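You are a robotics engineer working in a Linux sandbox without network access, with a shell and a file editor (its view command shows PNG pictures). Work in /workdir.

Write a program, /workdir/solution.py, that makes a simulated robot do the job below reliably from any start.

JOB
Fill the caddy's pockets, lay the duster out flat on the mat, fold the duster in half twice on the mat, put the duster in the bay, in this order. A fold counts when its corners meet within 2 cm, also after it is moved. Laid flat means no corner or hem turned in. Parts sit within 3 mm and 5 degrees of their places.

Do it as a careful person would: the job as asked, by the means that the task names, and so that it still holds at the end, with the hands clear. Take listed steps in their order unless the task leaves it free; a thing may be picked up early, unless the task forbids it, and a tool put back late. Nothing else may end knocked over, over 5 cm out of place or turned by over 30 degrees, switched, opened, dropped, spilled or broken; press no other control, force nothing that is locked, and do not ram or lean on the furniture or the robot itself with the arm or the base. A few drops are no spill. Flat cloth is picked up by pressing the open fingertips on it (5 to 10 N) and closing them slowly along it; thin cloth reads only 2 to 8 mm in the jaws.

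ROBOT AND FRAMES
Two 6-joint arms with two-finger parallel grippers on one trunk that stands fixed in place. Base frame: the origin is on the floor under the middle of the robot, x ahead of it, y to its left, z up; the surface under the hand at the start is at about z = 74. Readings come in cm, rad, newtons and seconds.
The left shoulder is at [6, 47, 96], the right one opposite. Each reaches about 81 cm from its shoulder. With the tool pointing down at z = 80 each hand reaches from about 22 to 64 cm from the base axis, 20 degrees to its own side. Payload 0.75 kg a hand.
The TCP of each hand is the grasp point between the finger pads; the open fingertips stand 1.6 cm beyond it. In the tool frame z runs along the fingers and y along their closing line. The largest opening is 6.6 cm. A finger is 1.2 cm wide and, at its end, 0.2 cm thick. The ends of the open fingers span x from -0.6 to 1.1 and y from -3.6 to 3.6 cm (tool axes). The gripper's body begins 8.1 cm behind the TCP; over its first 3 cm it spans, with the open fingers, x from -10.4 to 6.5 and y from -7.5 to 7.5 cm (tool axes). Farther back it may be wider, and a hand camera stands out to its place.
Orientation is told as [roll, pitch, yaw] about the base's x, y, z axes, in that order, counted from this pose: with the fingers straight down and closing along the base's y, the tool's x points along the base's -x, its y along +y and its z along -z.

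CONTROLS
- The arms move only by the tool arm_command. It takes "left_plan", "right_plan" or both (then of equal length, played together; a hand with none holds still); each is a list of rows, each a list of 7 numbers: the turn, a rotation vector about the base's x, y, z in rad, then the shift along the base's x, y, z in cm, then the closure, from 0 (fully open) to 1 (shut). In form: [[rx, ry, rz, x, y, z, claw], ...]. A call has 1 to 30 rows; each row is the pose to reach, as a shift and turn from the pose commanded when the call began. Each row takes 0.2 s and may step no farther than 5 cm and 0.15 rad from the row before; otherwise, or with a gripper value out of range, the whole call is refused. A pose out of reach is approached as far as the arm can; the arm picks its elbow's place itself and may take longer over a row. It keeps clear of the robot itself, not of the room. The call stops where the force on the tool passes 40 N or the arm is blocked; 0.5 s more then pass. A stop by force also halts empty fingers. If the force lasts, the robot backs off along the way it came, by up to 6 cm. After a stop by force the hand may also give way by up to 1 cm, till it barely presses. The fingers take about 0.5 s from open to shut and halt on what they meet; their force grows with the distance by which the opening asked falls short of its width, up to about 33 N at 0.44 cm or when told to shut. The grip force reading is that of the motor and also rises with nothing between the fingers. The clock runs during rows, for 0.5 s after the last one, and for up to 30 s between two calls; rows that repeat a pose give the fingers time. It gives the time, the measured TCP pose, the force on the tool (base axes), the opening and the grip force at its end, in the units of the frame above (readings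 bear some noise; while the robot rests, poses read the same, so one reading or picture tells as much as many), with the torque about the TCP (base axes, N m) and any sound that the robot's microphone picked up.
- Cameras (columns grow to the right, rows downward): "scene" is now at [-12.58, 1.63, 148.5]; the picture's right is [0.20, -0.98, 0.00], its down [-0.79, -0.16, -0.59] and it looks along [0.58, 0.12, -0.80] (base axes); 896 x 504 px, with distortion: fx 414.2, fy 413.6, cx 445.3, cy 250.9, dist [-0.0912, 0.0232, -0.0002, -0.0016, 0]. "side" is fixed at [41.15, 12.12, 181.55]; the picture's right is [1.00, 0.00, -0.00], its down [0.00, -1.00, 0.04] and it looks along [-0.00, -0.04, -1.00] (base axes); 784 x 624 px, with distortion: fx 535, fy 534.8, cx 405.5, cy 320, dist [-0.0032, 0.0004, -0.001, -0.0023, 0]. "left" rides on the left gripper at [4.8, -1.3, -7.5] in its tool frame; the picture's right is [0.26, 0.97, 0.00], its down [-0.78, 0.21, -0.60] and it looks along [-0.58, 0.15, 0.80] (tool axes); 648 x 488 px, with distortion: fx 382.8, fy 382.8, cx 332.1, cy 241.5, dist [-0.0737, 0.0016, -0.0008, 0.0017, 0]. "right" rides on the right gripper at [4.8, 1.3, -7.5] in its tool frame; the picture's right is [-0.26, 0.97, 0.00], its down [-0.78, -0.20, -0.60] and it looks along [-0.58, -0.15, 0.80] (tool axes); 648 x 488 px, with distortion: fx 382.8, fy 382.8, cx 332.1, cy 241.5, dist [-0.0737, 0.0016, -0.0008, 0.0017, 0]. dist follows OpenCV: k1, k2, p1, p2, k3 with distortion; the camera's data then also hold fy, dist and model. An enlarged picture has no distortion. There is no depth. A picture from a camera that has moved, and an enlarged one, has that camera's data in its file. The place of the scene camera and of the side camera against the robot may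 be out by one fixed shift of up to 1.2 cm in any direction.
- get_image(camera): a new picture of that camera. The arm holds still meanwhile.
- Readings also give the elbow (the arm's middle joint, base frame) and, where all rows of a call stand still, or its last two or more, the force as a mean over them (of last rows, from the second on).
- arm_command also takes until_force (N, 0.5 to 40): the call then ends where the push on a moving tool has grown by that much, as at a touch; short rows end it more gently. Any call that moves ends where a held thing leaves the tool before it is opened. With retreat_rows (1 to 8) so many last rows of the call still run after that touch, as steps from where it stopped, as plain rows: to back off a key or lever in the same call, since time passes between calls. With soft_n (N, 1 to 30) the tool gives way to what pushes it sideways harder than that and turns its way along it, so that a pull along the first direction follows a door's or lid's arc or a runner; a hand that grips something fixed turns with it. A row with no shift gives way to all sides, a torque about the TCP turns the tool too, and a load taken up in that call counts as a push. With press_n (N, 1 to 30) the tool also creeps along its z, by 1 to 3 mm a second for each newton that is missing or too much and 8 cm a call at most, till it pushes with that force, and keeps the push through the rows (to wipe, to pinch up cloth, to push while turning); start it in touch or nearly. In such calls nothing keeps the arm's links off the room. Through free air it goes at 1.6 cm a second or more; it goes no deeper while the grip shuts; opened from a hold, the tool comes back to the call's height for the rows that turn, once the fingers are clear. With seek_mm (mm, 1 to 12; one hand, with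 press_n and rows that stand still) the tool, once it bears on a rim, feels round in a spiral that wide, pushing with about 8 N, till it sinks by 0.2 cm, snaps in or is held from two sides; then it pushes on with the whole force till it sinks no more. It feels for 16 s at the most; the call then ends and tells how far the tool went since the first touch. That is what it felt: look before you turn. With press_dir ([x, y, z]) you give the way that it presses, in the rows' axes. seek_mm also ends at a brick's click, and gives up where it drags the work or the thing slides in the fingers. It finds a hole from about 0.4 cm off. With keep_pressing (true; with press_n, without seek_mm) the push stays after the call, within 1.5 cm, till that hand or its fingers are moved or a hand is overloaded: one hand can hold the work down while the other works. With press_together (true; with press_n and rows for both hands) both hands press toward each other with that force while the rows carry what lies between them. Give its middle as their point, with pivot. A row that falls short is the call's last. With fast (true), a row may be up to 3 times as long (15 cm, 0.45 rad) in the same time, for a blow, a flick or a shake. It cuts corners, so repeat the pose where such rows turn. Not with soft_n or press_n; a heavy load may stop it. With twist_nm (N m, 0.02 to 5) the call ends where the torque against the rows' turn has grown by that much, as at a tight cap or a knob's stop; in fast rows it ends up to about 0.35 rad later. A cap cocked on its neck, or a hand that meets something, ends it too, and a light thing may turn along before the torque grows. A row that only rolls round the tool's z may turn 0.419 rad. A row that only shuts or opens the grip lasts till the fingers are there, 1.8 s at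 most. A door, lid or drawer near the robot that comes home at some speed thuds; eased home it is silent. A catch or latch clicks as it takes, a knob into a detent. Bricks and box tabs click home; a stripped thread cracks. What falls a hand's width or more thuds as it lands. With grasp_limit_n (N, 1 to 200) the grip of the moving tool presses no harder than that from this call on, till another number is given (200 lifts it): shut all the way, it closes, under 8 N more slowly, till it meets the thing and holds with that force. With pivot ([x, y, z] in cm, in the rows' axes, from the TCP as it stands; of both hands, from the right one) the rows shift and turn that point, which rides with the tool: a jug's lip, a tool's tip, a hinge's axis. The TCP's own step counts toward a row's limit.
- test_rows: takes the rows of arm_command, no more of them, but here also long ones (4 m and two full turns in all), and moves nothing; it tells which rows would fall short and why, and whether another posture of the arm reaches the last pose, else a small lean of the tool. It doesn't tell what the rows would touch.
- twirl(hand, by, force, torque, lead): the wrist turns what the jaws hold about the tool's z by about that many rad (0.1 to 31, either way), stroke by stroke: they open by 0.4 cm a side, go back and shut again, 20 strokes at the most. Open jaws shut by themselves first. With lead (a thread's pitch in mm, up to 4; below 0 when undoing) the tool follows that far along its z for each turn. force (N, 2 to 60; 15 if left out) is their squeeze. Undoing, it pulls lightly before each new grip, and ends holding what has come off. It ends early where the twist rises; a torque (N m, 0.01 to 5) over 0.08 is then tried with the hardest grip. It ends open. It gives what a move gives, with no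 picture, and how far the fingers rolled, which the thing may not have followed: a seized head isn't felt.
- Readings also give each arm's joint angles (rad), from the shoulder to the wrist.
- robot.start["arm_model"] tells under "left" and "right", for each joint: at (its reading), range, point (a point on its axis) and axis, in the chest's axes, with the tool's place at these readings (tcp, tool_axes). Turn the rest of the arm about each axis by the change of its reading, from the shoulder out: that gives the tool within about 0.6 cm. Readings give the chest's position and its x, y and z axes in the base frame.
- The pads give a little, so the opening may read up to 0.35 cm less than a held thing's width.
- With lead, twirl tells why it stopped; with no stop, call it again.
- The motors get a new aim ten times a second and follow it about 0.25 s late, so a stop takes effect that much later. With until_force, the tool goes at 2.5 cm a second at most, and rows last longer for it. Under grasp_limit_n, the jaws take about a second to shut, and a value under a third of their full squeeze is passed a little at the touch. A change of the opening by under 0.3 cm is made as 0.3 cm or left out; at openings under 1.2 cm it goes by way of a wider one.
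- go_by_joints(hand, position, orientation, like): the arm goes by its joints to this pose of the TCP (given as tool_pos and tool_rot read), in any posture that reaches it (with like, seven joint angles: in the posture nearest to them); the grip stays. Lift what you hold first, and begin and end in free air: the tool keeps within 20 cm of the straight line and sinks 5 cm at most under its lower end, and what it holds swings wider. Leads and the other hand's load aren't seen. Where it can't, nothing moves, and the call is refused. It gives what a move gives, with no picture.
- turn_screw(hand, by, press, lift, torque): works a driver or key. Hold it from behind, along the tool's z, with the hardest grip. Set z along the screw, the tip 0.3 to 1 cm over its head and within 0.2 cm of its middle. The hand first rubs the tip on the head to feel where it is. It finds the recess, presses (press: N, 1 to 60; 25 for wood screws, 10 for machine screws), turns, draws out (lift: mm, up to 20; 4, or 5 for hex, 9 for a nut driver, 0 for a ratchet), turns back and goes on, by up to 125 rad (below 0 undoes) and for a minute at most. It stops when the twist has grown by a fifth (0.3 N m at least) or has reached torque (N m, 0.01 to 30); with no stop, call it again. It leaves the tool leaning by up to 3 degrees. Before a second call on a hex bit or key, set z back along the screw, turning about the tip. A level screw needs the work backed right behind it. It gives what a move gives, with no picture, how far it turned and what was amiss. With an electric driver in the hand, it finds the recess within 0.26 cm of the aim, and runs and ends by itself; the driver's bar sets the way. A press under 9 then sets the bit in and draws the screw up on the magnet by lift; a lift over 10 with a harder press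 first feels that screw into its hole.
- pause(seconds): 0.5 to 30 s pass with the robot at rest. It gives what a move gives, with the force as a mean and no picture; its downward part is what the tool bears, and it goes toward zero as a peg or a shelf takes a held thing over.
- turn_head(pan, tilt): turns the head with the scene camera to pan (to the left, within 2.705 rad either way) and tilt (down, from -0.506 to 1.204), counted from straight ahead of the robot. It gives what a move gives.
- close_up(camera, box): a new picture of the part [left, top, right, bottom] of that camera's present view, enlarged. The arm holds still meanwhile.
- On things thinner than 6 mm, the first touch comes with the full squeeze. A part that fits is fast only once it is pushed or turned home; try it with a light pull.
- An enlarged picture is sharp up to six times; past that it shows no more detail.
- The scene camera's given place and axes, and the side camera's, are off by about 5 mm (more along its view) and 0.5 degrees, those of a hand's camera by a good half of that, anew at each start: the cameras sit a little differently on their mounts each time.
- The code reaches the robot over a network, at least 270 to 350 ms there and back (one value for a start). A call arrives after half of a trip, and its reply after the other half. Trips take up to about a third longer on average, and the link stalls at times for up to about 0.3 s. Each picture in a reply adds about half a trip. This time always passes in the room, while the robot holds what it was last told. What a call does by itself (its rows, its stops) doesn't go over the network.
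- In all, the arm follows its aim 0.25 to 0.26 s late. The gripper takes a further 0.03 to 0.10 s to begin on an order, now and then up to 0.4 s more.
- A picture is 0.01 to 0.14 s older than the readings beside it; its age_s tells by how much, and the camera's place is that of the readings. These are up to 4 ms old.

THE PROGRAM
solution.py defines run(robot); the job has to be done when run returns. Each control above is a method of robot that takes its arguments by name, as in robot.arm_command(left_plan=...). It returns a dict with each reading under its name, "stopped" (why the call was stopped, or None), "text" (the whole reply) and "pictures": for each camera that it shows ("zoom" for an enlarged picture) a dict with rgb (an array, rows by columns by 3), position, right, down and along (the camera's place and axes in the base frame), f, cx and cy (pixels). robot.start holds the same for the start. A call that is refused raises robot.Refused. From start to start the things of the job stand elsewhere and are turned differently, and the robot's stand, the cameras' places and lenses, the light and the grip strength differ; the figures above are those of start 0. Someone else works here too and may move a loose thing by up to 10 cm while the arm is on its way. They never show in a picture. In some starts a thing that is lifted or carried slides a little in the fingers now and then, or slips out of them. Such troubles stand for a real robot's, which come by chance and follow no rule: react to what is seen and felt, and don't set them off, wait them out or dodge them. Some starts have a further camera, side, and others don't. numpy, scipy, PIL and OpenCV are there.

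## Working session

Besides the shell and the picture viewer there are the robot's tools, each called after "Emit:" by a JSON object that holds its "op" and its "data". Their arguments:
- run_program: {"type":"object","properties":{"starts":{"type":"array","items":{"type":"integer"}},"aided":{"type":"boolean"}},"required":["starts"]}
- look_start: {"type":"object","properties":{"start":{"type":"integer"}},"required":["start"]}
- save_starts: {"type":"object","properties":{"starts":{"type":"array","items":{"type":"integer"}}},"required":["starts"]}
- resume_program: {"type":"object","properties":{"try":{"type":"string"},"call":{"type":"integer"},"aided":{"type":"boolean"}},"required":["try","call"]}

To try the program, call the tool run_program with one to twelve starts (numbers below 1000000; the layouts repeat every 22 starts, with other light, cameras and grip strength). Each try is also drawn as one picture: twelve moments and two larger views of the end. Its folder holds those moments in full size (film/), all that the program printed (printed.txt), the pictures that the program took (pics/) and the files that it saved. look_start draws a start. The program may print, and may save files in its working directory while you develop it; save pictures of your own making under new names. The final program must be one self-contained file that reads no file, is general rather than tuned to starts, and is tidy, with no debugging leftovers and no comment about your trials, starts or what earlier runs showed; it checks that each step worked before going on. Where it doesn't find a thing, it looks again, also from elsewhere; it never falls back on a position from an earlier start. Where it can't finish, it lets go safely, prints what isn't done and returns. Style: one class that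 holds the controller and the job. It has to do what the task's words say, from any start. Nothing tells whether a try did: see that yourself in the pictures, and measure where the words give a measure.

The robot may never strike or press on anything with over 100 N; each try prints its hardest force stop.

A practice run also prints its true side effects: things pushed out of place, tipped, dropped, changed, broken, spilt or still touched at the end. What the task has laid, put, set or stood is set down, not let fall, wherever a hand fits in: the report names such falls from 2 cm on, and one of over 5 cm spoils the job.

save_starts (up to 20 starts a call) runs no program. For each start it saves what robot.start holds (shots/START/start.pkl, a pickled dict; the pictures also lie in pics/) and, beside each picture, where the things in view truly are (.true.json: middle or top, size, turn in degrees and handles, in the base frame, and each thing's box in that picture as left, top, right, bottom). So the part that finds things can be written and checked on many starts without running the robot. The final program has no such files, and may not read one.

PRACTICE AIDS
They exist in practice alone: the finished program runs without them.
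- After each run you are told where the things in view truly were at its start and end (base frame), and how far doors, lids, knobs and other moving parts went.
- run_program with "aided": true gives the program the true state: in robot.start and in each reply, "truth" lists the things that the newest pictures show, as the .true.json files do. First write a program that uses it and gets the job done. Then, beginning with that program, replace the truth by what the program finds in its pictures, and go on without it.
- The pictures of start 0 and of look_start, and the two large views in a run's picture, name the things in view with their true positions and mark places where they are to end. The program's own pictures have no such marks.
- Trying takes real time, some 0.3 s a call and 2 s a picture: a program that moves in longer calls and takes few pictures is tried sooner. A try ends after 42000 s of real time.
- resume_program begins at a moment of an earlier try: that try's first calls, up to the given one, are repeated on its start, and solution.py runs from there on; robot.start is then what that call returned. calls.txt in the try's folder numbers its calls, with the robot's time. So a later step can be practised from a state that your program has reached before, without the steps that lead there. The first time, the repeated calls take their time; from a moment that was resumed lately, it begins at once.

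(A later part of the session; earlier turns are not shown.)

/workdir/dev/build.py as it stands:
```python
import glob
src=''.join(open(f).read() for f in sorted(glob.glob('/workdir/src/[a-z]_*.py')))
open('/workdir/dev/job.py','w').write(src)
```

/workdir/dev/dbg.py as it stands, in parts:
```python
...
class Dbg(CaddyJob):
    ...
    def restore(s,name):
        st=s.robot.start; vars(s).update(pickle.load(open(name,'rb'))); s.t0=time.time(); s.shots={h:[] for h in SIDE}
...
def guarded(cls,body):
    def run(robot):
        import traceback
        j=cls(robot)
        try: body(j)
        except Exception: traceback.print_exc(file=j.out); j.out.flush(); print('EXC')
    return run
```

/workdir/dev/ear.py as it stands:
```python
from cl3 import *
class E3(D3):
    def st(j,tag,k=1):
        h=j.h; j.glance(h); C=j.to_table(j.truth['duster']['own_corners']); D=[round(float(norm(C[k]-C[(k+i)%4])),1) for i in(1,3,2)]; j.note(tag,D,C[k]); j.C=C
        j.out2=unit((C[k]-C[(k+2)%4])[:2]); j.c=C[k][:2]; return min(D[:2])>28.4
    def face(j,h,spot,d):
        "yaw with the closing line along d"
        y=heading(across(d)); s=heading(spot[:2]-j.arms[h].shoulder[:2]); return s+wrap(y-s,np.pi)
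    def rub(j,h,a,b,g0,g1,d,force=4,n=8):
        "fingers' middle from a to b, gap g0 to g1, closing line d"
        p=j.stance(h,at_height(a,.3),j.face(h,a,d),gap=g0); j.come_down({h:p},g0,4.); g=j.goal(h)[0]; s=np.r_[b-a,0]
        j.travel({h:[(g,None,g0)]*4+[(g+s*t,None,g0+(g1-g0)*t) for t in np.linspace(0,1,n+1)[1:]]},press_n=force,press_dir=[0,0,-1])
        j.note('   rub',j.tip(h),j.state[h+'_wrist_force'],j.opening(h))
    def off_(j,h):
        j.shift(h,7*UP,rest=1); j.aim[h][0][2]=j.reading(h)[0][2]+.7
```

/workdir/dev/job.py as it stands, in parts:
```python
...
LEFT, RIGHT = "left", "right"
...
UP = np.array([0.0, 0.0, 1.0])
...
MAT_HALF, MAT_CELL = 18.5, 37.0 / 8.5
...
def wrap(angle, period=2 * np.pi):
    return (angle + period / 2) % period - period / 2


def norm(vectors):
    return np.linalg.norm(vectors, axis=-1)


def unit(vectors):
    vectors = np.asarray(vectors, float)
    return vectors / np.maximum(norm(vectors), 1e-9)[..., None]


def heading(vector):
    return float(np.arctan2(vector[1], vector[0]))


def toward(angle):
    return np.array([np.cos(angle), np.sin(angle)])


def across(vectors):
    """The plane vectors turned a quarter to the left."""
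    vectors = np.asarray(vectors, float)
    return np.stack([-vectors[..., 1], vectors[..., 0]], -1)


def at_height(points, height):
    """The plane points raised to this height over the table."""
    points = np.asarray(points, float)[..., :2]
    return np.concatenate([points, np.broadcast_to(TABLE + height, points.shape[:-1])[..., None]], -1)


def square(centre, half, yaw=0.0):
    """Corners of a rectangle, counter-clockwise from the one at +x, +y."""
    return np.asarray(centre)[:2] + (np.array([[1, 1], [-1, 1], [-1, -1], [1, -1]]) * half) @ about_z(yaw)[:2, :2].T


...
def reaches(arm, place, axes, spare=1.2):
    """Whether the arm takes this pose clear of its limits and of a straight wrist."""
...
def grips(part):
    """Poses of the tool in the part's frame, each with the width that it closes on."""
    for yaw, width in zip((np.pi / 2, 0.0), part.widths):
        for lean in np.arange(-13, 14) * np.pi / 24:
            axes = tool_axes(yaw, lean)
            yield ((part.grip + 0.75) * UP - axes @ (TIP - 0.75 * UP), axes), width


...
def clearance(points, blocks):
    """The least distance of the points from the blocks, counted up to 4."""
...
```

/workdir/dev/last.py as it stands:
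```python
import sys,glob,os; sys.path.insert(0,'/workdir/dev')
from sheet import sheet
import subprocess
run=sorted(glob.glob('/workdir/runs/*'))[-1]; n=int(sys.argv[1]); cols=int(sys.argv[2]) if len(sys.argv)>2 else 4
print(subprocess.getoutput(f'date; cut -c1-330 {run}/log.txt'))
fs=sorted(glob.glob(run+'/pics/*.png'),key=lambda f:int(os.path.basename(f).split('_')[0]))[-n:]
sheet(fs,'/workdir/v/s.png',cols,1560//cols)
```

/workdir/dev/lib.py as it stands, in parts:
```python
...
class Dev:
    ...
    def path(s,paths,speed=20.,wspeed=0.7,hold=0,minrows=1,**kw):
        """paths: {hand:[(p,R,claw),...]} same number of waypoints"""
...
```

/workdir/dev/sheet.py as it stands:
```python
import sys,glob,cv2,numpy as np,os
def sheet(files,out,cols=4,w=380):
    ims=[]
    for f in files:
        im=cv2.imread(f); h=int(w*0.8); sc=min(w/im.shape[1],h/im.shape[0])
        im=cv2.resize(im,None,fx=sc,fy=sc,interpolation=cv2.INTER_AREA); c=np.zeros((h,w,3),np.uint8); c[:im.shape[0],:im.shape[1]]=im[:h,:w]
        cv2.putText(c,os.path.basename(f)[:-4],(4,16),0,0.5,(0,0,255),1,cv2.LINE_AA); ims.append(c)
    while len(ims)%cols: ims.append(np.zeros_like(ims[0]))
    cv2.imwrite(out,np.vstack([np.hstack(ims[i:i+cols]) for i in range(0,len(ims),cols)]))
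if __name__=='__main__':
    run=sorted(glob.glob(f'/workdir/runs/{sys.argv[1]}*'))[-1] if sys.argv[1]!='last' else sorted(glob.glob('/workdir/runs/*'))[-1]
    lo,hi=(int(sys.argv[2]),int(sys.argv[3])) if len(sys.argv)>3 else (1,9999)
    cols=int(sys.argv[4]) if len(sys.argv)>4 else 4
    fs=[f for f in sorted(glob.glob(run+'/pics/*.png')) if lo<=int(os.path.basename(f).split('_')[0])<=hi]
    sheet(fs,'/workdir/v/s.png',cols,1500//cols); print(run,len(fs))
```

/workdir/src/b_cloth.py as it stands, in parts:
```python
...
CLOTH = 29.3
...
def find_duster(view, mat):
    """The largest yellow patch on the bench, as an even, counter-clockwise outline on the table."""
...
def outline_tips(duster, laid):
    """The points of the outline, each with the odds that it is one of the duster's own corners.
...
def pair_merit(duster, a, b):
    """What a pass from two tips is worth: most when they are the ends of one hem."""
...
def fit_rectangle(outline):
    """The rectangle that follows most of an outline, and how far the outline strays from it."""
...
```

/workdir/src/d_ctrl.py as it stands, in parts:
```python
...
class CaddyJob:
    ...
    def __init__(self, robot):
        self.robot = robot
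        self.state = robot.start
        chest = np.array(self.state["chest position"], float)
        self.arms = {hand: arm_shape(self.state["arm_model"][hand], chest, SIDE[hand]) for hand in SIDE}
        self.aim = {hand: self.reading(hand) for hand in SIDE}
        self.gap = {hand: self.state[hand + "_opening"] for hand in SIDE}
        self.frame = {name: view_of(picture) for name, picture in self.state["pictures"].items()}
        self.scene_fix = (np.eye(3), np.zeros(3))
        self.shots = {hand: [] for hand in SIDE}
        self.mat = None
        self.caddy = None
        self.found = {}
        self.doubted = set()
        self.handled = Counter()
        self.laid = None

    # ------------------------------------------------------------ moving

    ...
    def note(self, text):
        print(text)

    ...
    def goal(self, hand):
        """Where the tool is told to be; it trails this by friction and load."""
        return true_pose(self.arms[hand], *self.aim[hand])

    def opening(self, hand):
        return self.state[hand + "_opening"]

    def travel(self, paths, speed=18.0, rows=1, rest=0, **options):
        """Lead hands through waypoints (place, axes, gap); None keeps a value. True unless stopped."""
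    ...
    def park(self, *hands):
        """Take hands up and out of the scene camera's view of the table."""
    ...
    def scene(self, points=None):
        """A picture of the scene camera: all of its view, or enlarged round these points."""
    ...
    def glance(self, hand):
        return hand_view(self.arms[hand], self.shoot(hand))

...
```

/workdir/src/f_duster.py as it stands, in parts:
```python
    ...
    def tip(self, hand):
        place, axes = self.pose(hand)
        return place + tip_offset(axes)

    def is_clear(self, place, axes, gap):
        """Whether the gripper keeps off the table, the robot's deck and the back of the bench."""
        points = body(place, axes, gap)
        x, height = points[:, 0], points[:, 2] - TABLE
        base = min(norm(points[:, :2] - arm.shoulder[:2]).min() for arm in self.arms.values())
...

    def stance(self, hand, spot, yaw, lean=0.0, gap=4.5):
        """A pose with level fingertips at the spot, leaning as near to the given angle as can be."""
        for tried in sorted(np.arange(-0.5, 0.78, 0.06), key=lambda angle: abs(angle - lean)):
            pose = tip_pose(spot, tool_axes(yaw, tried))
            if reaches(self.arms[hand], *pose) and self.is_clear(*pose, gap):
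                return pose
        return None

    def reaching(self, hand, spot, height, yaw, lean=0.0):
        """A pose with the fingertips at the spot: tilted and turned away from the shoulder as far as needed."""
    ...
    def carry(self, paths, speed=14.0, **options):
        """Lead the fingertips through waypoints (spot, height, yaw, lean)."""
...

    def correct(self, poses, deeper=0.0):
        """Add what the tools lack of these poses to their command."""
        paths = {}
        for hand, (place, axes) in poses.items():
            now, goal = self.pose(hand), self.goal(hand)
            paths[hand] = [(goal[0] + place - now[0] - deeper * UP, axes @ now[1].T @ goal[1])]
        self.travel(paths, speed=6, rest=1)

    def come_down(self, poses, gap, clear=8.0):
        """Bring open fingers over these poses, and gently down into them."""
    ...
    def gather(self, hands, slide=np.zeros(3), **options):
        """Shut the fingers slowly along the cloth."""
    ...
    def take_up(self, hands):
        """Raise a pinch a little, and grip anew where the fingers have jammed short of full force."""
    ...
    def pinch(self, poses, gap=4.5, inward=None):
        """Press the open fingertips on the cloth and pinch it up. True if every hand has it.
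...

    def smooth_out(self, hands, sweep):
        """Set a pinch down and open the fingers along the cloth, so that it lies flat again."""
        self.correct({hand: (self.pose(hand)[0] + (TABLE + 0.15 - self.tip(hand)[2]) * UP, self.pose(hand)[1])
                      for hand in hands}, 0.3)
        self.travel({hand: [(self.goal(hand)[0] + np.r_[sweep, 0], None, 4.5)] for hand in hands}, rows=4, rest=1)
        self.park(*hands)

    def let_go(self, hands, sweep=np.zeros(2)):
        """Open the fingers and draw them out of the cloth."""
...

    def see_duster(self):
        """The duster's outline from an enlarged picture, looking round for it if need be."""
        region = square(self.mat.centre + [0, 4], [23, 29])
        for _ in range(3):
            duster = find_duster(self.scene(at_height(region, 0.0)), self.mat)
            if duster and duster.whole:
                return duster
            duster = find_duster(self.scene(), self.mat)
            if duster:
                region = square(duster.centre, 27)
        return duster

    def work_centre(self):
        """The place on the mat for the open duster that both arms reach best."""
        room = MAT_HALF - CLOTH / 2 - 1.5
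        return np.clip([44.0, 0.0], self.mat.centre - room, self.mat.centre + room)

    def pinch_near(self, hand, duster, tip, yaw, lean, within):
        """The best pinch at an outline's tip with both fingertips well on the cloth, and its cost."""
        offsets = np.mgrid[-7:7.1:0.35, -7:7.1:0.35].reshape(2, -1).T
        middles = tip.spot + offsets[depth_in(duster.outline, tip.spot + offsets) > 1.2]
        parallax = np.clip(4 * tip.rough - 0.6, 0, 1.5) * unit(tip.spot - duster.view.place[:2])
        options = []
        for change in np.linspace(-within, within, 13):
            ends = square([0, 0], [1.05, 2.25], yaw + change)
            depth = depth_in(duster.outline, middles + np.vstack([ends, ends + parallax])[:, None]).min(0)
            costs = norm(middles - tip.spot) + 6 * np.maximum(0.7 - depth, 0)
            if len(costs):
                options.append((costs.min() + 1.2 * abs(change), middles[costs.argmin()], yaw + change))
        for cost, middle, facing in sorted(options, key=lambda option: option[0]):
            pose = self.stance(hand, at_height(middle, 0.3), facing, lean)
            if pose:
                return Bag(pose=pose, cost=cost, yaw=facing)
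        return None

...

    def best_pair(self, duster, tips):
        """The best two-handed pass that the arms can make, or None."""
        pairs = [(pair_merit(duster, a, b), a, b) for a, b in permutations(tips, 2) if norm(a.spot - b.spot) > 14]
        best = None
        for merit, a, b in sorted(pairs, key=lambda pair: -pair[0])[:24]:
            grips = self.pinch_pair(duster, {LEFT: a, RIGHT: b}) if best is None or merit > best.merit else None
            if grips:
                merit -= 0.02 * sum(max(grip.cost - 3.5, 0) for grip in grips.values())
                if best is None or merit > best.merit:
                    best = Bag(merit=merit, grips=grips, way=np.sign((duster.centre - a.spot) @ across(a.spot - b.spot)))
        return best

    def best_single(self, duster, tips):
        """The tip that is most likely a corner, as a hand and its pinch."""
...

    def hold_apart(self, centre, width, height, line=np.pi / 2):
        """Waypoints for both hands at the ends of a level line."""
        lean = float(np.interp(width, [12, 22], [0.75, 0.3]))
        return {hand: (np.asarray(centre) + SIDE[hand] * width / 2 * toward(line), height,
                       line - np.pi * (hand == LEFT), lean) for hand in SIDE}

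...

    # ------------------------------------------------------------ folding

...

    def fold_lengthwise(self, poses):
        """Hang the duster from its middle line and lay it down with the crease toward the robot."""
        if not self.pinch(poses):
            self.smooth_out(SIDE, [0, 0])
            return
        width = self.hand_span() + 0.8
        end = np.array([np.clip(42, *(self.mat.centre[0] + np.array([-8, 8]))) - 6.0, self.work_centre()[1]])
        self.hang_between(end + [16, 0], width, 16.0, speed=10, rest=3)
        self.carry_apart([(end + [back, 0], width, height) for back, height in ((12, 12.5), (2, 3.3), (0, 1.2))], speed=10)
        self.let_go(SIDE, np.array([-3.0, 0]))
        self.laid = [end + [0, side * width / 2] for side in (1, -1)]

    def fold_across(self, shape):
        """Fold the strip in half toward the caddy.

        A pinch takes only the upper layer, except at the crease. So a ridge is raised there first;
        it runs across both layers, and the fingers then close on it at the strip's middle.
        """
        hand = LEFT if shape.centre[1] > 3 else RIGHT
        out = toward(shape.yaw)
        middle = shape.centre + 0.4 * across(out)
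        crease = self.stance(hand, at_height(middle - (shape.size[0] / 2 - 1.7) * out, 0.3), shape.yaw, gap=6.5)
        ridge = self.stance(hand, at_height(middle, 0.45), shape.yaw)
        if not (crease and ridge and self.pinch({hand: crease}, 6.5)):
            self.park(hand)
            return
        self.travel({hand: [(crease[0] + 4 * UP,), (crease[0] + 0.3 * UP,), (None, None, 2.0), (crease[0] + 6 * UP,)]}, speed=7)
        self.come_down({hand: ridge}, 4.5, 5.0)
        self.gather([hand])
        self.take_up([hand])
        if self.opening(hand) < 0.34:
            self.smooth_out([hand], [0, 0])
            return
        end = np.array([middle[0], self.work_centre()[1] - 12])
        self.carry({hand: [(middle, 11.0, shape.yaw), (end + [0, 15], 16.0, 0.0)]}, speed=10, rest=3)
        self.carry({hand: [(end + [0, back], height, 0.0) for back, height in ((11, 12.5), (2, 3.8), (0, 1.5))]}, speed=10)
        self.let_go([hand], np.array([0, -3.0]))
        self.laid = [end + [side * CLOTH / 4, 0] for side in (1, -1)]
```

```bash
cd /workdir; cat src/e_caddy.py; sed -n 1,75p src/c_parts.py
```

```text
    # ------------------------------------------------------------ finding the parts

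    def pocket_pose(self, part):
        return placed(self.caddy, [*part.pocket, FLOOR]), self.caddy[1]

    def is_seated(self, part):
        if part.name not in self.found:
            return False
        away, angle = mismatch(part, self.found[part.name], self.pocket_pose(part))
        return away < 0.45 and angle < 0.09

    def locate_caddy(self):
        """Find the caddy with the scene camera. The picture that shows it, or None."""
        for half in ([25, 26], [32, 50]):
            view = self.scene(np.vstack([at_height(square(self.mat.centre + [-1, -36], half), z) for z in (0, 9)]))
            fit = fit_caddy(view, self.caddy, 0.6) if self.caddy else None
            if fit is None or fit.quality < 0.4:
                fit = find_caddy(view, self.mat)
            if fit.quality > 0.3:
                self.caddy = fit.pose
                return view
        return None

    def recognise(self, view, hints):
        """Look in a picture for the missing parts: in their pockets, at their hints, standing, or fallen."""
        for part in (part for part in PARTS if part.name not in self.found):
            best = fit_part(view, part, self.pocket_pose(part), 0.5, sunk=RIM)
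            if part.name in hints:
                best = preferring(best, fit_part(view, part, hints[part.name], 0.8))
            expected = best
            for fallen in (False, True):
                if best.quality < 0.5:
                    best = preferring(best, find_part(view, part, self.mat, fallen))
            if best.quality < 0.4:
                best = preferring(best, fit_part(view, part, best.pose, 1.0, LOOSE))
            if best.quality > (0.3 if best is expected else 0.42):
                self.found[part.name] = best.pose
            elif best.quality > 0.25:
                hints.setdefault(part.name, best.pose)

    def viewpoint(self, hand, spot):
        """A pose from which the hand's camera has a free view of a spot on the bench, or None."""
        arm = self.arms[hand]
        for lean in sorted(np.arange(-0.6, 0.8, 0.1), key=abs):
            axes = tool_axes(heading(spot[:2] - arm.shoulder[:2]), lean)
            place = at_height(spot, 2.0) - axes @ (HAND_CAMERA + [-9, 0, 29])
            if place[2] > TABLE + 14 and reaches(arm, place, axes) and self.is_clear(place, axes, FULL_GAP):
                return place, axes
        return None

    def survey(self):
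        """Find the caddy and the parts, with the hand's camera where the scene camera leaves a doubt."""
        view = self.locate_caddy()
        if view is None:
            return False
        hints, self.found = self.found, {}
        self.recognise(view, hints)
        hints.update({name: self.found.pop(name) for name in self.doubted if name in self.found})
        self.doubted.clear()
        spots = [pose[0] for name, pose in hints.items() if name not in self.found]
        spots += [self.mat.centre + [x, y] for y in (-26, -54, 2) for x in (-18, -6, 6, 17)]
        if len(self.found) < len(PARTS):
            for pose in filter(None, (self.viewpoint(RIGHT, spot) for spot in spots)):
                self.move(RIGHT, *pose, FULL_GAP, speed=22, rest=3)
                self.recognise(self.glance(RIGHT), hints)
                if len(self.found) == len(PARTS):
                    break
            self.park(RIGHT)
        return True

    # ------------------------------------------------------------ planning

    def blocks(self, besides=None):
        """All that stands on the bench, as blocks (pose, half widths, height)."""
        parts = [part for part in PARTS if part.name in self.found and part is not besides]
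        return [(self.found[part.name], part.half, part.height) for part in parts] + caddy_blocks(self.caddy)

    def room(self, pose, gap, blocks):
        """How far the gripper keeps from the blocks; below zero where it can't be at all."""
        points = body(*pose, gap)
        return clearance(points, blocks) if self.is_clear(*pose, gap) and points[:, 2].min() > TABLE + 0.1 else -1.0

    def pose_cost(self, hand, pose, gap, blocks):
        """How awkward a pose is for the arm and among the blocks; infinite if it won't do."""
        arm = self.arms[hand]
        room = self.room(pose, gap, blocks) if reaches(arm, *pose, 1.5) else -1.0
        if room < 0.15 or not reaches(arm, pose[0] + 3 * UP, pose[1]):
            return np.inf
        stretch = norm(pose[0] - arm.hand * pose[1][:, 2] - arm.shoulder)
        return (np.arccos(np.clip(-pose[1][2, 2], -1, 1)) + 0.6 * max(1.6 - room, 0) ** 2
                + 0.08 * max(stretch - 55, 0) + 0.5 * max(0.6 - inverse(arm, *pose)[4], 0))

    def can_approach(self, hand, pose, gap):
        start = pose[0] + drawn_back(pose), pose[1]
        return reaches(self.arms[hand], *start, 0.5) and self.is_clear(*start, gap)

    def plan_move(self, hand, part, targets, rim=0.0, skews=(0.0,)):
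        """The easiest grip that takes the part from where it is to one of the target poses, or None.

        With skews the fingers may also close askew on a box, and turn it into line.
        """
        blocks, source, best = self.blocks(part), self.found[part.name], None
        for grip, width in grips(part):
            gap = min(width + 2.2, FULL_GAP)
            put, target = min(((self.pose_cost(hand, joined(target, grip), width + 1.0, blocks), target)
                               for target in targets), key=itemgetter(0))
            for spin, skew in product(spins(part), skews if put < np.inf else ()):
                take = joined((spin[0], about_z(skew) @ spin[1]), grip)
                cost = put + 2 * abs(skew) + self.pose_cost(hand, joined(source, take), gap, blocks)
                if cost < (best.cost if best else np.inf) and self.can_approach(hand, joined(source, take), gap):
                    best = Bag(hand=hand, part=part, take=take, grip=grip, width=width, gap=gap, target=target,
                               rim=rim, cost=cost, held=None)
        return best

    def plan_seating(self, part):
        return self.plan_move(RIGHT, part, [joined(self.pocket_pose(part), spin) for spin in spins(part)], RIM - FLOOR)

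    def plan_aside(self, hand, part):
        """A move to a free spot near the right arm: upright if that can be, else turned so that it can."""
        if self.handled[part.name] > 2:
            return None
        spots = self.mat.centre + np.mgrid[-14:13:2.0, -29:-5:2.0].reshape(2, -1).T
        shoulder, pose = self.arms[RIGHT].shoulder[:2], self.found[part.name]
        crowd = cdist(spots, [other[0][:2] for other in self.found.values()]).min(1)
        free = block_distance(within(self.caddy, at_height(spots, 1.0)), CADDY_HALF, CADDY_HEIGHT)
        costs = 0.25 * np.abs(norm(spots - shoulder) - 42) + np.maximum(32 - spots[:, 0], 0) - np.minimum(crowd, 12)
        spots = spots[np.argsort(costs + 100 * ((free < 5) | (crowd < 6)))][:40:8]
        options = [(at_height(spot, 0.0), np.eye(3)) for spot in spots]
        if pose[1][2, 2] < 0.5:
            turned = [about_z(heading(shoulder - spot) - heading(pose[1][:, 2])) @ pose[1] for spot in spots]
            options += [(at_height(spot, pose[0][2] - TABLE) - part.height / 2 * axes[:, 2], axes)
                        for spot, axes in zip(spots, turned)]
        skews = np.linspace(-0.6, 0.6, 7) if len(part.half) > 1 else (0.0,)
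        plans = (self.plan_move(hand, part, [joined(option, spin) for spin in spins(part, option[1][2, 2] > 0.5)],
                                skews=skews) for option in options)
        return next(filter(None, plans), None)

    def plan_next(self, loose):
        """Seat a part, front row first; or else set it, or a part in its way, where it can be gripped."""
        row = [part for part in loose if part.pocket[0] == loose[0].pocket[0]]
        places = [pose[0] for part in row for pose in (self.found[part.name], self.pocket_pose(part))]
        nearness = {part.name: norm(places - self.found[part.name][0]).min() for part in loose[len(row):]}
        others = sorted((part for part in loose if nearness.get(part.name, 99) < 14), key=lambda p: nearness[p.name])
        plans = chain(map(self.plan_seating, row), (self.plan_aside(RIGHT, part) for part in row + others),
                      (self.plan_aside(LEFT, part) for part in row), map(self.plan_seating, loose[len(row):]))
        return next(filter(None, plans), None)

    # ------------------------------------------------------------ moving the parts

    def ferry(self, hand, path, gap, blocks, load=np.zeros((0, 3))):
        """Go up, across and down into a path, as low as the hand and its load stay clear."""
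        start, points = self.goal(hand), np.vstack([hull_of(gap), load])
        for level in np.arange(max(start[0][2], path[0][0][2]), TABLE + 60, 1.0):
            ends = [(np.r_[place[:2], level], axes, gap) for place, axes in (start, path[0])]
            rows = [row[hand] for row in rows_between(self.arms, *({hand: end} for end in ends), 2.0, 0.2, 2)]
            if level > TABLE + 22 or all(self.is_clear(*row) and placed(row, points)[:, 2].min() > TABLE + 2.5
                                         and clearance(placed(row, points), blocks) > 2.5 for row in rows):
                break
        return self.travel({hand: [ends[0][:2], (), ends[1], (), *path]}, speed=16, rest=2)

    def holds_part(self, plan):
        return -0.6 < self.opening(plan.hand) - plan.width < 0.3

    def pick(self, plan):
        """Look at the part from close by, grip it, and note how it sits in the tool. True if it is held."""
        hand, part, source = plan.hand, plan.part, self.found[plan.part.name]
        pose = joined(source, plan.take)
        back = drawn_back(pose)
        if not self.ferry(hand, [(pose[0] + back, pose[1])], plan.gap, self.blocks()):
            return False
        for share, reach in ((0.45, 1.6), (0.0, 0.8)):
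            view = self.glance(hand)
            fit = fit_part(view, part, source, reach)
            if fit.quality < 0.4:
                fit = preferring(fit, fit_part(view, part, source, reach, LOOSE))
            self.note(f"  see {fit.quality:.2f} {fit.pose[0] - source[0]}")
            if fit.quality < 0.25 or norm(fit.pose[0] - source[0]) > reach:
                return False
            source = self.found[part.name] = fit.pose
            if len(part.half) > 1 and source[1][2, 2] < 0.5 and shows_blank_top(view, part, source):
                self.found[part.name] = joined(source, (part.height * UP, about_y(np.pi)))
                return False
            pose = joined(source, plan.take)
            if self.room(pose, plan.gap, self.blocks(part)) < -0.4:
                return False
            if not self.steer(hand, (pose[0] + share * back, pose[1]), speed=10):
                return False
        for _ in range(3):
            miss = self.pose(hand)[0] - pose[0]
            if miss[2] < -0.3:
                command = self.making_up(hand, pose)
                self.travel({hand: [(command[0] + 0.3 * back, command[1]), (), command]}, speed=8, rest=1)
            elif norm(miss) > 0.2:
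                self.steer(hand, pose)
        place, axes = joined(undone(self.pose(hand)), source)
        planned = undone(plan.grip)[1]
        pitch = np.cross(planned[:, 2], axes[:, 2])[1]
        plan.held = place * [1, 0, 1], about_y(pitch) @ planned
        self.move(hand, gap=0.0, rest=2)
        return self.holds_part(plan)

    def check_hold(self, plan, view):
        """See how the part sits in the fingers now, as it may have slid. True while it is held."""
        tool = self.pose(plan.hand)
        pose, closing = joined(tool, plan.held), tool[1][:, 1]
        frame = np.stack([np.cross(closing, pose[1][:, 2]), closing, pose[1][:, 2]], 1)
        fit = preferring(*(fit_part(view, plan.part, pose, 0.5, free, frame) for free in (GRIPPED, SLID)))
        if fit.quality < 0.4:
            starts = [(pose[0] - drop * UP, turn(swing * closing) @ pose[1])
                      for drop in (0, 0.8, 1.6) for swing in (-0.2, 0, 0.2)]
            fit = preferring(fit, max((fit_part(view, plan.part, start, 0.8, SLID, frame) for start in starts), key=QUALITY))
        self.note(f"  held {fit.quality:.2f} {(fit.pose[0] - pose[0]) @ frame} {np.degrees(turn_of(fit.pose[1] @ pose[1].T) @ frame)[1]:.1f}")
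        if fit.quality > 0.3:
            plan.held = joined(undone(tool), fit.pose)
        return self.holds_part(plan)

    def line_up(self, plan, target):
        """Bring the held part to a pose in free air. How far its foot was off to the side at first."""
        hand, misses = plan.hand, []
        for _ in range(4):
            now = joined(self.pose(hand), plan.held)
            misses.append(norm((now[0] - target[0])[:2]))
            self.note(f"    miss {now[0] - target[0]} {np.degrees(turn_of(now[1] @ target[1].T))}")
            if misses[-1] < 0.09 and abs(now[0][2] - target[0][2]) < 0.25 and mismatch(plan.part, now, target)[1] < 0.02:
                break
            command = self.making_up(hand, joined(target, undone(plan.held)))
            self.travel({hand: run_up(self.arms[hand], *command)}, speed=8, rest=1)
        return misses[0]

    def lower(self, plan, height):
        """Sink the held part's foot to this height. How far short of it the foot stays."""
        def short():
            return joined(self.pose(plan.hand), plan.held)[0][2] - height

        self.shift(plan.hand, -short() * UP, speed=4, rest=1)
        self.note(f"  lower {short():.2f} F {self.state[plan.hand + '_wrist_force']}")
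        return short()

    def put(self, plan, target, rim):
        """Carry the held part over its target, line it up by sight, and set it down. True once it stands."""
        hand, caddy, hover = plan.hand, self.caddy, (rim + 0.6) * UP
        place, axes = joined(target, undone(plan.held))
        path, load = run_up(self.arms[hand], place + hover + 1.2 * UP, axes), placed(plan.held, plan.part.points[::7])
        if not self.ferry(hand, path, 0.0, self.blocks(plan.part), load):
            return False
        for nudge in 0.16 * np.array([[0, 0, 0], [0, 0, 0], [1, 0, 0], [-1, 0, 0], [0, 1, 0], [0, -1, 0]]):
            for _ in range(3):
                view = self.glance(hand)
                if not self.check_hold(plan, view):
                    return False
                if rim:
                    fit = max((fit_caddy(view, caddy, reach, LEVEL) for reach in (0.4, 1.0)), key=QUALITY)
                    self.note(f"  caddy {fit.quality:.2f} {fit.pose[0] - caddy[0]}")
                    if fit.quality < 0.14 or norm(fit.pose[0] - caddy[0]) > 1.5:
                        return False
                    target, caddy = joined(fit.pose, joined(undone(caddy), target)), fit.pose
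                if self.line_up(plan, (target[0] + hover + nudge, target[1])) < 0.15 or not rim:
                    break
            fingers = within(plan.held, hull_of(plan.width)[:8])[:, 2].min()
            seat = np.clip(rim - fingers, -0.15, 0.8)
            if not rim or self.lower(plan, target[0][2] + rim - 0.7) < 0.4:
                if self.lower(plan, target[0][2] + seat) < min(0.7, 1.1 - seat):
                    return self.holds_part(plan)
            self.travel({hand: run_up(self.arms[hand], self.goal(hand)[0] + hover + UP, self.goal(hand)[1])}, speed=8)
        return False

    def move_part(self, plan):
        """Carry out a plan. A part that can't be put in its place goes back to where it was."""
        hand, part = plan.hand, plan.part
        self.handled[part.name] += not plan.rim
        if self.pick(plan):
            source = joined(self.pose(hand), plan.held)
            if self.put(plan, plan.target, plan.rim):
                self.found[part.name] = plan.target
            elif self.holds_part(plan):
                self.put(plan, source, 0.0)
        else:
            self.doubted.add(part.name)
        gaps = (min(plan.width + spare, FULL_GAP) for spare in (2.2, 1.6))
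        roomy = (gap for gap in gaps if self.room(self.pose(hand), gap, self.blocks(part)) > 0.2)
        self.move(hand, gap=max(next(roomy, plan.width + 1.0), self.gap[hand]), rest=1)
        self.park(hand)

    def fill_caddy(self):
        """Seat the parts one by one, looking anew before each. True once all sit in their pockets."""
        for _ in range(4 * len(PARTS)):
            if not self.survey():
                return False
            loose = [part for part in PARTS if part.name in self.found and not self.is_seated(part)]
            plan = self.plan_next(loose) if loose else None
            if plan is None:
                break
            self.move_part(plan)
        return all(map(self.is_seated, PARTS))


# ---------------------------------------------------------------- the caddy and its parts

# Hue and its tolerance, then the ranges of saturation and of value.
PAINTS = {"red": (0, 10, 0.45, 1, 40, 255), "orange": (21, 10, 0.5, 1, 50, 255), "yellow": (46, 10, 0.5, 1, 50, 255),
          "green": (128, 13, 0.3, 1, 25, 255), "blue": (215, 16, 0.3, 1, 40, 255), "purple": (270, 22, 0.25, 1, 15, 255),
          "ring": (220, 20, 0.14, 1, 40, 255), "white": (0, 180, 0, 0.22, 85, 255), "steel": (0, 180, 0, 0.35, 8, 255), "black": (0, 180, 0, 1, 0, 70)}
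CADDY_HALF, CADDY_WALL, CADDY_HEIGHT = np.array([16.77, 10.63]), 0.3, 2.4
DIVIDER, FLOOR, RIM, RIM_WIDTH = -2.9, 0.4, 2.0, 0.38
# The turns and shifts that a fit may make.
RESTING, LEVEL, GRIPPED, SLID, LOOSE = np.array([[0, 0, 1, 1, 1, 0], [0, 0, 1, 1, 1, 1], [0, 0, 0, 1, 1, 1],
                                                 [0, 1, 0, 1, 1, 1], [1, 1, 1, 1, 1, 1]])
QUALITY = attrgetter("quality")


def perimeter(half, step):
    """Points round a circle of one half width or a rectangle of two, counter-clockwise."""
    if len(half) == 1:
        return half[0] * toward(np.linspace(0, 2 * np.pi, 40, endpoint=False)).T
    corners = square([0, 0], half)
    return np.vstack([np.linspace(a, b, int(norm(b - a) / step), endpoint=False)
                      for a, b in zip(corners, np.roll(corners, -1, 0))])


def make_part(name, half, pocket, grip, key, *levels):
    """An upright body as a mesh. Levels are (height, half width, paint from there on), from the foot up."""
    levels = [(0, 0, levels[0][2]), *levels, (levels[-1][0], 0, None)]
    rings, paints = [], []
    for low, high in zip(levels, levels[1:]):
        count = int(np.ceil(norm(np.subtract(high[:2], low[:2])) / 0.3))
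        rings += list(np.linspace(low[:2], high[:2], count, endpoint=False))
        paints += [PAINTS[low[2]]] * count
    rings, section = np.array(rings + [levels[-1][:2]]), perimeter(half, 0.3) / half[0]
    grid = np.dstack([rings[:, 1, None, None] * section, np.tile(rings[:, :1], len(section))])
    ahead = np.roll(grid, -1, 1)
    normals = unit(np.cross(ahead[1:] - grid[:-1], grid[1:] - ahead[:-1]))
    faces = np.arange(normals.size // 3).reshape(normals.shape[:2])
    half = np.array(half)
    part = Bag(name=name, half=half, foot=half * levels[1][1] / half[0], height=rings[-1, 0], pocket=np.array(pocket),
               grip=grip, widths=2 * half * rings[rings[:, 0] > grip, 1].max() / half[0], key=PAINTS[key],
               rings=rings, normals=normals.reshape(-1, 3), paints=np.repeat(paints, len(section), 0) * 1.0,
               middles=(grid[1:] + grid[:-1] + ahead[1:] + ahead[:-1]).reshape(-1, 3) / 4)
    starts, ends = (np.vstack([a.reshape(-1, 3), b.reshape(-1, 3)]) for a, b in ((grid[1:-1], grid[:-1]), (ahead[1:-1], grid[1:])))
    part.sides = np.stack([np.r_[faces[1:].ravel(), np.roll(faces, 1, 1).ravel()], np.r_[faces[:-1].ravel(), faces.ravel()]], 1)
    part.points, part.tangents = (starts + ends) / 2, unit(ends - starts)
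    left, right = part.sides.T
    part.convex = np.sum(np.cross(part.normals[left], part.normals[right]) * part.tangents, 1) > 1e-3
    part.painted = np.any(part.paints[left] != part.paints[right], 1)
    part.creased = np.sum(part.normals[left] * part.normals[right], 1) < 0.5
    return part


def make_box(name, half, height, pocket, grip, paint):
    return make_part(name, half, pocket, grip, paint, (0, half[0], paint), (height, half[0], paint))


# In the leaflet's order, each with its pocket in the caddy's frame and the height of the fingertips on it.
PARTS = [
    make_part("screw pot", [2.15], [-12.85, -7.4], 2.1, "red",
              (0, 2.05, "white"), (2.9, 2.05, "red"), (2.9, 2.15, "red"), (4.08, 2.15, "red")),
    make_part("push switch", [1.25], [-12.85, -2.4], 2.2, "ring",
              (0, 1.04, "steel"), (3.0, 1.04, "steel"), (3.0, 1.25, "steel"), (3.36, 1.25, "steel"),
              (3.36, 0.85, "ring"), (3.5, 0.85, "ring"), (3.5, 0.64, "steel"), (3.6, 0.64, "steel")),
    make_box("lock relay", [1.15, 1.45], 3.8, [-12.85, 2.1], 2.0, "orange"),
    make_box("fuse case", [1.6, 2.3], 3.6, [-12.85, 7.4], 2.0, "green"),
    make_part("torch", [1.35], [-6.3, -6.8], 4.6, "purple", (0, 1.35, "purple"), (2.1, 1.35, "purple"),
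              (2.7, 1.1, "purple"), (7.3, 1.1, "purple"), (7.45, 0.6, "black"), (7.6, 0.58, "black")),
    make_box("line tester", [1.3, 2.1], 6.8, [-6.3, 0.0], 4.2, "yellow"),
    make_part("lens cleaner", [1.6], [-6.3, 6.8], 4.4, "blue", (0, 1.6, "blue"), (2.3, 1.6, "white"), (5.2, 1.6, "blue"),
              (6.55, 1.6, "blue"), (7.4, 0.9, "white"), (9.6, 0.9, "white"))]


def has_paint(rgb, paint):
    flat = np.nan_to_num(rgb, nan=-1).astype(np.float32).reshape(-1, 1, 3)
```

```bash
cd /workdir; cp src/f_duster.py dev/f_old.py; python3 - <<'E'
import re
p='src/f_duster.py'; s=open(p).read()
s=s.replace('''            if reaches(self.arms[hand], *pose) and self.is_clear(*pose, gap):
                return pose
        return None
''','''            if (reaches(self.arms[hand], *pose) and self.is_clear(*pose, gap)
                    and clearance(body(*pose, gap), self.blocks()) > 1.0):
                return pose
        return None
''')
s=s.replace('''    def correct(self, poses, deeper=0.0):''','''    def lay_down(self, paths, speed=14.0):
        """Carry the fingertips down through waypoints, making up on the way for how high they really are."""
        for points in zip(*paths.values()):
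            poses = {hand: self.reaching(hand, *point) for hand, point in zip(paths, points)}
            self.travel({hand: [(place + (self.goal(hand)[0] - self.pose(hand)[0]) * UP, axes)]
                         for hand, (place, axes) in poses.items()}, speed=speed)

    def correct(self, poses, deeper=0.0):''')
s=s.replace('''    def smooth_out(self, hands, sweep):''','''    def straddle(self, hand, pose, gap):
        """Shut the fingers on what stands up between them, without pressing on the cloth below."""
        self.come_down({hand: pose}, gap, 5.0)
        self.gather([hand])
        self.take_up([hand])

    def smooth_out(self, hands, sweep):''')
a=s.index('    def see_duster'); b=s.index('    def pinch_near')
s=s[:a]+'''    def see_duster(self):
        """The duster's outline from an enlarged picture, looking round for it if need be."""
        region = square(self.mat.centre + [0, 1], [24, 32])
        for _ in range(3):
            duster = find_duster(self.scene(at_height(region, 0.0)), self.mat)
            if duster and duster.whole:
                return duster
            duster = find_duster(self.scene(), self.mat)
            if duster:
                region = square(duster.centre, 27)
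        return duster

    def work_centre(self, on_mat=True):
        """The place for the open duster that both arms reach best: wholly on the mat, or anywhere near it."""
        room = np.full(2, MAT_HALF - CLOTH / 2 - 1.5) if on_mat else np.array([5.5, 14.0])
        return np.clip([43.5, 0.0], self.mat.centre - room, self.mat.centre + room)

'''+s[b:]
a=s.index('    def hold_apart'); b=s.index('    # ------------------------------------------------------------ folding')
s=s[:a]+'''    def apart(self, lines):
        """Waypoints for both hands at the ends of level lines (centre, width, height, and heading if not along y)."""
        paths = {hand: [] for hand in SIDE}
        for (centre, width, height, *line), hand in product(lines, SIDE):
            line, lean = line[0] if line else np.pi / 2, float(np.interp(width, [12, 22], [0.75, 0.3]))
            paths[hand].append((centre + SIDE[hand] * width / 2 * toward(line), height, line - np.pi * (hand == LEFT), lean))
        return paths

    def hand_span(self):
        return float(norm(self.tip(LEFT) - self.tip(RIGHT)))

    def hang_between(self, centre, width, height, **options):
        """Lift what both hands hold, and swing it square to the robot."""
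        left, right = self.tip(LEFT)[:2], self.tip(RIGHT)[:2]
        start, twist = (left + right) / 2, wrap(heading(left - right) - np.pi / 2)
        self.carry(self.apart([(start + part ** 2 * (centre - start), width, part * height,
                                np.pi / 2 + twist * (1 - part ** 2)) for part in np.linspace(0.25, 1, 4)]), **options)

    def pull_taut(self, centre, width, height):
        """Draw the hands apart till the cloth holds them back."""
        while width < 42 and width - self.hand_span() < 1.7 and all(map(self.holds_cloth, SIDE)):
            width += 2.0
            self.carry(self.apart([(centre, width, height)]), rest=1)
        return self.hand_span() + 0.8

    def spread(self, way, on_mat):
        """Hang the duster between both hands and lay it down, moving this way along x."""
        centre, width, way = self.work_centre(False), self.hand_span() + 0.8, np.array([way, 0])
        self.hang_between(centre - 8 * way, width, 30.0)
        width = self.pull_taut(centre - 8 * way, width, 30.0)
        end, top = self.work_centre(on_mat) + (CLOTH / 2 - 4.8) * way, 27.0 if on_mat else 29.0
        end[1] = max(end[1], self.mat.centre[1] - 27 + width / 2)
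        self.carry(self.apart([(end - (top + 3) * way, width, top)]), rest=3)
        self.lay_down(self.apart([(end - back * way, width, height) for back, height in ((16, 14), (4, 3.2), (0, 1.0))]))
        self.smooth_out(SIDE, 2.6 * way)
        self.laid = [end + [0, side * width / 2] for side in (1, -1)]

    def trail(self, duster, hand, grip):
        """Hang the duster from one pinch, so that it untwists, and trail it across the bench."""
        if not self.pinch({hand: grip.pose}, inward=duster.centre):
            self.park(hand)
            return
        start, end = self.work_centre(False) + {LEFT: [[1, -16], [-6, 22]], RIGHT: [[11, 14], [-10, -12]]}[hand]
        yaw = heading(start - self.arms[hand].shoulder[:2])
        self.carry({hand: [(self.tip(hand), 15.0, grip.yaw), ((self.tip(hand)[:2] + start) / 2, 36.0, yaw),
                           (start, 36.0, yaw)]}, speed=16)
        self.lay_down({hand: [(start + part * (end - start), height, yaw)
                              for part, height in ((0.5, 19.0), (0.9, 4.5), (1.0, 1.5))]})
        self.smooth_out([hand], 1.5 * unit(end - start))
        self.laid = [end, end]

    def turn_out(self, duster, shape, corner):
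        """Grip a corner that stands up by its faces and turn the duster over, which bends it straight."""
        out = toward(shape.yaw + (corner + 0.5) * np.pi / 2)
        spot = square(shape.centre, shape.size / 2, shape.yaw)[corner] - 2.3 * out
        hems = [(hand, other, Bag(spot=shape.corners[(corner + step) % 4], rough=0.0))
                for hand, other in permutations(SIDE) for step in (1, -1)]
        for hand, other, mate in sorted(hems, key=lambda hem: SIDE[hem[0]] * (hem[2].spot - spot)[1])[:3]:
            facing = heading(mate.spot - spot)
            pose = self.stance(hand, at_height(spot, 0.75), facing + wrap(heading(across(out)) - facing, np.pi), 0.3, 5.5)
            grip = self.pinch_near(other, duster, mate, facing + np.pi, 0.3, 0.5)
            if pose and grip:
                self.straddle(hand, pose, 5.5)
                self.pinch({other: grip.pose}, inward=duster.centre)
                self.spread(np.sign(SIDE[hand] * (shape.centre - spot) @ across(mate.spot - spot)), False)
                return True
        return False

    def open_further(self, duster, shape, stuck):
        """One pass toward a flat duster: between both hands if they can take it, else from one."""
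        corner, tips = turned_in(shape), outline_tips(duster, self.laid)
        self.handled["turned in"] += corner is not None
        if corner is not None and self.handled["turned in"] % 3 != 1 and self.turn_out(duster, shape, corner):
            return
        afresh = self.laid is None or (stuck % 4 == 3 and duster.area < 0.7 * CLOTH ** 2)
        plan = None if afresh else self.best_pair(duster, tips, 0.1 * min(stuck, 3))
        single = None if plan else self.best_single(duster, tips)
        if single:
            self.trail(duster, *single)
        elif plan and not self.pinch({hand: grip.pose for hand, grip in plan.grips.items()}, inward=duster.centre):
            self.smooth_out(SIDE, [0, 0])
        elif plan:
            self.spread(plan.way if corner is None else -plan.way, corner is None and duster.area > 0.8 * CLOTH ** 2)

'''+s[b:]
s=s.replace('''    def best_pair(self, duster, tips):
        """The best two-handed pass that the arms can make, or None."""
        pairs = [(pair_merit(duster, a, b), a, b) for a, b in permutations(tips, 2) if norm(a.spot - b.spot) > 14]''','''    def best_pair(self, duster, tips, whim):
        """The best two-handed pass that the arms can make, or None. With some whim it isn't always the same."""
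        pairs = [(pair_merit(duster, a, b) + whim * self.dice.random(), a, b)
                 for a, b in permutations(tips, 2) if norm(a.spot - b.spot) > 14]''')
a=s.index('    def fold_lengthwise')
s=s[:a]+'''    def fold_lengthwise(self, poses):
        """Hang the duster from its middle line and lay it down with the crease toward the robot."""
        if not self.pinch(poses):
            self.smooth_out(SIDE, [0, 0])
            return
        width = self.hand_span() + 0.8
        end = np.array([np.clip(42, *(self.mat.centre[0] + np.array([-8, 8]))) - 6.0, self.work_centre()[1]])
        self.hang_between(end + [16, 0], width, 15.5, speed=10, rest=3)
        self.lay_down(self.apart([(end + [back, 0], width, height) for back, height in ((12, 12), (2, 3), (0, 1))]), 10)
        self.let_go(SIDE, np.array([-3.0, 0]))
        self.laid = [end + [0, side * width / 2] for side in (1, -1)]

    def fold_across(self, shape):
        """Fold the strip in half toward the caddy.

        A pinch takes only the upper layer, except at the crease. So a ridge is raised there first;
        it runs across both layers, and the fingers then close on it at the strip's middle.
        """
        hand = LEFT if shape.centre[1] > 5 else RIGHT
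        out = toward(shape.yaw)
        middle = shape.centre + 0.4 * across(out)
        crease = self.stance(hand, at_height(middle - (shape.size[0] / 2 - 1.7) * out, 0.3), shape.yaw, gap=6.5)
        ridge = self.stance(hand, at_height(middle, 0.45), shape.yaw)
        if not (crease and ridge and self.pinch({hand: crease}, 6.5)):
            self.park(hand)
            return
        self.travel({hand: [(crease[0] + 4 * UP,), (crease[0] + 0.3 * UP,), (None, None, 2.0), (crease[0] + 6 * UP,)]}, speed=7)
        self.straddle(hand, ridge, 4.5)
        if self.opening(hand) < 0.34:
            self.smooth_out([hand], [0, 0])
            return
        end = np.array([middle[0], self.work_centre()[1] - 12])
        self.carry({hand: [(middle, 11.0, shape.yaw), (end + [0, 15], 15.5, 0.0)]}, speed=10, rest=3)
        self.lay_down({hand: [(end + [0, back], height, 0.0) for back, height in ((11, 12), (2, 3.5), (0, 1.2))]}, 10)
        self.let_go([hand], np.array([0, -3.0]))
        self.laid = [end + [side * CLOTH / 4, 0] for side in (1, -1)]
'''
open(p,'w').write(s)
p='src/b_cloth.py'; s=open(p).read()
s+='''

def turned_in(shape):
    """Which corner of an otherwise flat duster has its tip turned in, or None."""
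    flat = np.abs(shape.size - CLOTH).max() < 1.3 and shape.stray < 2.6
    return int(shape.blunt.argmax()) if flat and 1.5 < shape.blunt.max() < 3.3 else None
'''
open(p,'w').write(s)
p='src/d_ctrl.py'; s=open(p).read()
s=s.replace("        self.laid = None\n","        self.laid = None\n        self.dice = np.random.default_rng(0)\n")
open(p,'w').write(s)
E
python3 dev/build.py; cat > solution.py <<'E'
import sys; sys.path.insert(0,'/workdir/dev')
from ear import *
class X(E3):
    def blocks(s,b=None): return [((np.array([0,0,0.]),np.eye(3)),np.array([1.,1]),1.)]
    def work_centre(s,m=True): return super().work_centre(True)
    def pull_taut(s,*a):
        w=super().pull_taut(*a); s.glance(R_); s.scene(); s.dus('hang'); s.note(s.opening(L),s.opening(R_),s.tip(R_)); return w
    def straddle(s,h,*a):
        super().straddle(h,*a); s.glance(h); s.dus('straddled')
def body(j):
    j.restore('/workdir/runs/031_start11/flip.pkl'); j.state=j.robot.start; j.plan={}; j.log=[]
    d=j.see_duster(); j.tag='ear'; C=j.dus(); r=fit_rectangle(d.outline); k=norm(r.corners-C[1][:2]).argmin(); o=toward(r.yaw+(k+.5)*np.pi/2); c=C[1][:2]+2.8*o
    r.centre=r.centre+c-square(r.centre,r.size/2,r.yaw)[k]
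    j.note(j.turn_out(d,r,k)); j.see_duster(); j.dus()
run=guarded(X,body)
E
```

```text
(no output)
```

Emit:
{"op": "resume_program", "data": {"try": "031_start11", "call": 96, "aided": true}}

```text
start 11: the program ran to its end; ended at 287 s after 26 calls; force stops 0; side effects: none; picture: runs/043_start11/film.png
truly, at the start (base frame, cm): lens cleaner bottle middle [52.9, -33.0, 78.8], turned -82.0 degrees; pocket line tester middle [62.5, -37.3, 77.4], turned 138.0 degrees; pocket torch middle [45.5, -42.7, 77.8], turned -114.0 degrees; fuse case middle [38.9, -41.5, 75.8], turned -76.0 degrees; spare lock relay middle [36.7, -32.0, 75.9], turned -160.0 degrees; spare push switch middle [51.2, -42.2, 75.8], turned -40.0 degrees; small screw pot middle [28.0, -35.2, 76.0], turned -100.0 degrees; duster middle [40.7, 12.4, 75.7], its own corners [[41.3, 20.7, 74.1], [41.4, 12.7, 74.1], [39.2, -1.1, 74.1], [45.5, 12.8, 78.3]], 23% lying open; mat top [44.6, -11.0, 74.0], turned -90.0 degrees; bay top [50.6, -57.5, 74.4], turned -90.0 degrees; service caddy middle [43.8, -57.5, 75.2], turned -90.0 degrees
truly, at the end (base frame, cm): lens cleaner bottle middle [53.0, -33.0, 78.8], turned -74.0 degrees; pocket line tester middle [62.5, -37.3, 77.4], turned 138.0 degrees; pocket torch middle [45.5, -42.7, 77.8], turned -114.0 degrees; fuse case middle [38.9, -41.5, 75.8], turned -76.0 degrees; spare lock relay middle [36.7, -32.0, 75.9], turned -160.0 degrees; spare push switch middle [51.2, -42.2, 75.8], turned -40.0 degrees; small screw pot middle [28.0, -35.2, 76.0], turned -100.0 degrees; duster middle [45.9, -11.2, 74.2], its own corners [[50.8, 4.9, 74.4], [57.1, -22.1, 76.5], [35.3, -28.4, 75.2], [32.9, 0.5, 74.1]], 86%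 lying open; mat top [44.6, -11.0, 74.0], turned -90.0 degrees; bay top [50.6, -57.5, 74.4], turned -90.0 degrees; service caddy middle [43.8, -57.5, 75.2], turned -90.0 degrees
```

```bash
cd /workdir; python3 dev/last.py 4 2
```

```text
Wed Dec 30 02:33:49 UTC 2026
[97|p1|t225|r2] LOOK 0.84 at [ 3.99 -0.18] [25.09 28.93] 5 [0.9  0.23 1.9  0.79] 1.41 true 0.83 top 3.2 [27.5, 19.5, 27.9, 21.8, 35.9, 33.1]
[97|p1|t225|r2] duster  [[35.0, 2.0, 74.1], [39.6, -25.1, 75.7], [59.0, -24.5, 77.2], [56.8, 3.2, 74.3]] open 0.83 top 77.2
[100|p1|t234|r12]   at r e=[0.23 0.07 0.15] lean=16 F=1.3
[102|p1|t243|r41]   up r [ 40.17 -25.42  76.66] o=0.16 g=17.2
[103|p2|t243|r44] duster straddled [[35.0, 2.0, 74.1], [39.0, -25.3, 77.7], [58.9, -24.5, 77.1], [56.8, 3.2, 74.3]] open 0.83 top 77.7
[106|p2|t250|r73]   at l e=[ 0.11 -0.13  0.06] lean=16 F=1.8
[109|p2|t263|r129]   up l [38.94  0.73 75.05] o=0.22 g=33.0
[111|p2|t268|r154]   width 27.9
[113|p4|t268|r159] duster hang [[32.6, 6.4, 102.5], [34.7, -22.2, 104.9], [35.3, -22.7, 79.5], [34.9, 5.8, 79.7]] open 0.07 top 105.6
[113|p4|t268|r159] 0.22 0.16 [ 35.61 -22.28 103.83]
[117|p4|t278|r200]   down l [52.22  4.86 74.76] o=0.22 r [ 52.98 -22.11  74.93] o=0.16
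[121|p4|t287|r228] True
[122|p5|t287|r230] LOOK 0.85 at [ 0.09 -0.44] [25.18 29.57] 12 [0.07 1.73 0.75 0.37] 2.45 true 0.86 top 2.5 [27.8, 22.7, 29.0, 18.4, 36.7, 33.2]
[122|p5|t287|r230] duster  [[50.8, 4.9, 74.4], [57.1, -22.1, 76.5], [35.3, -28.4, 75.2], [32.9, 0.5, 74.1]] open 0.86 top 76.5
```

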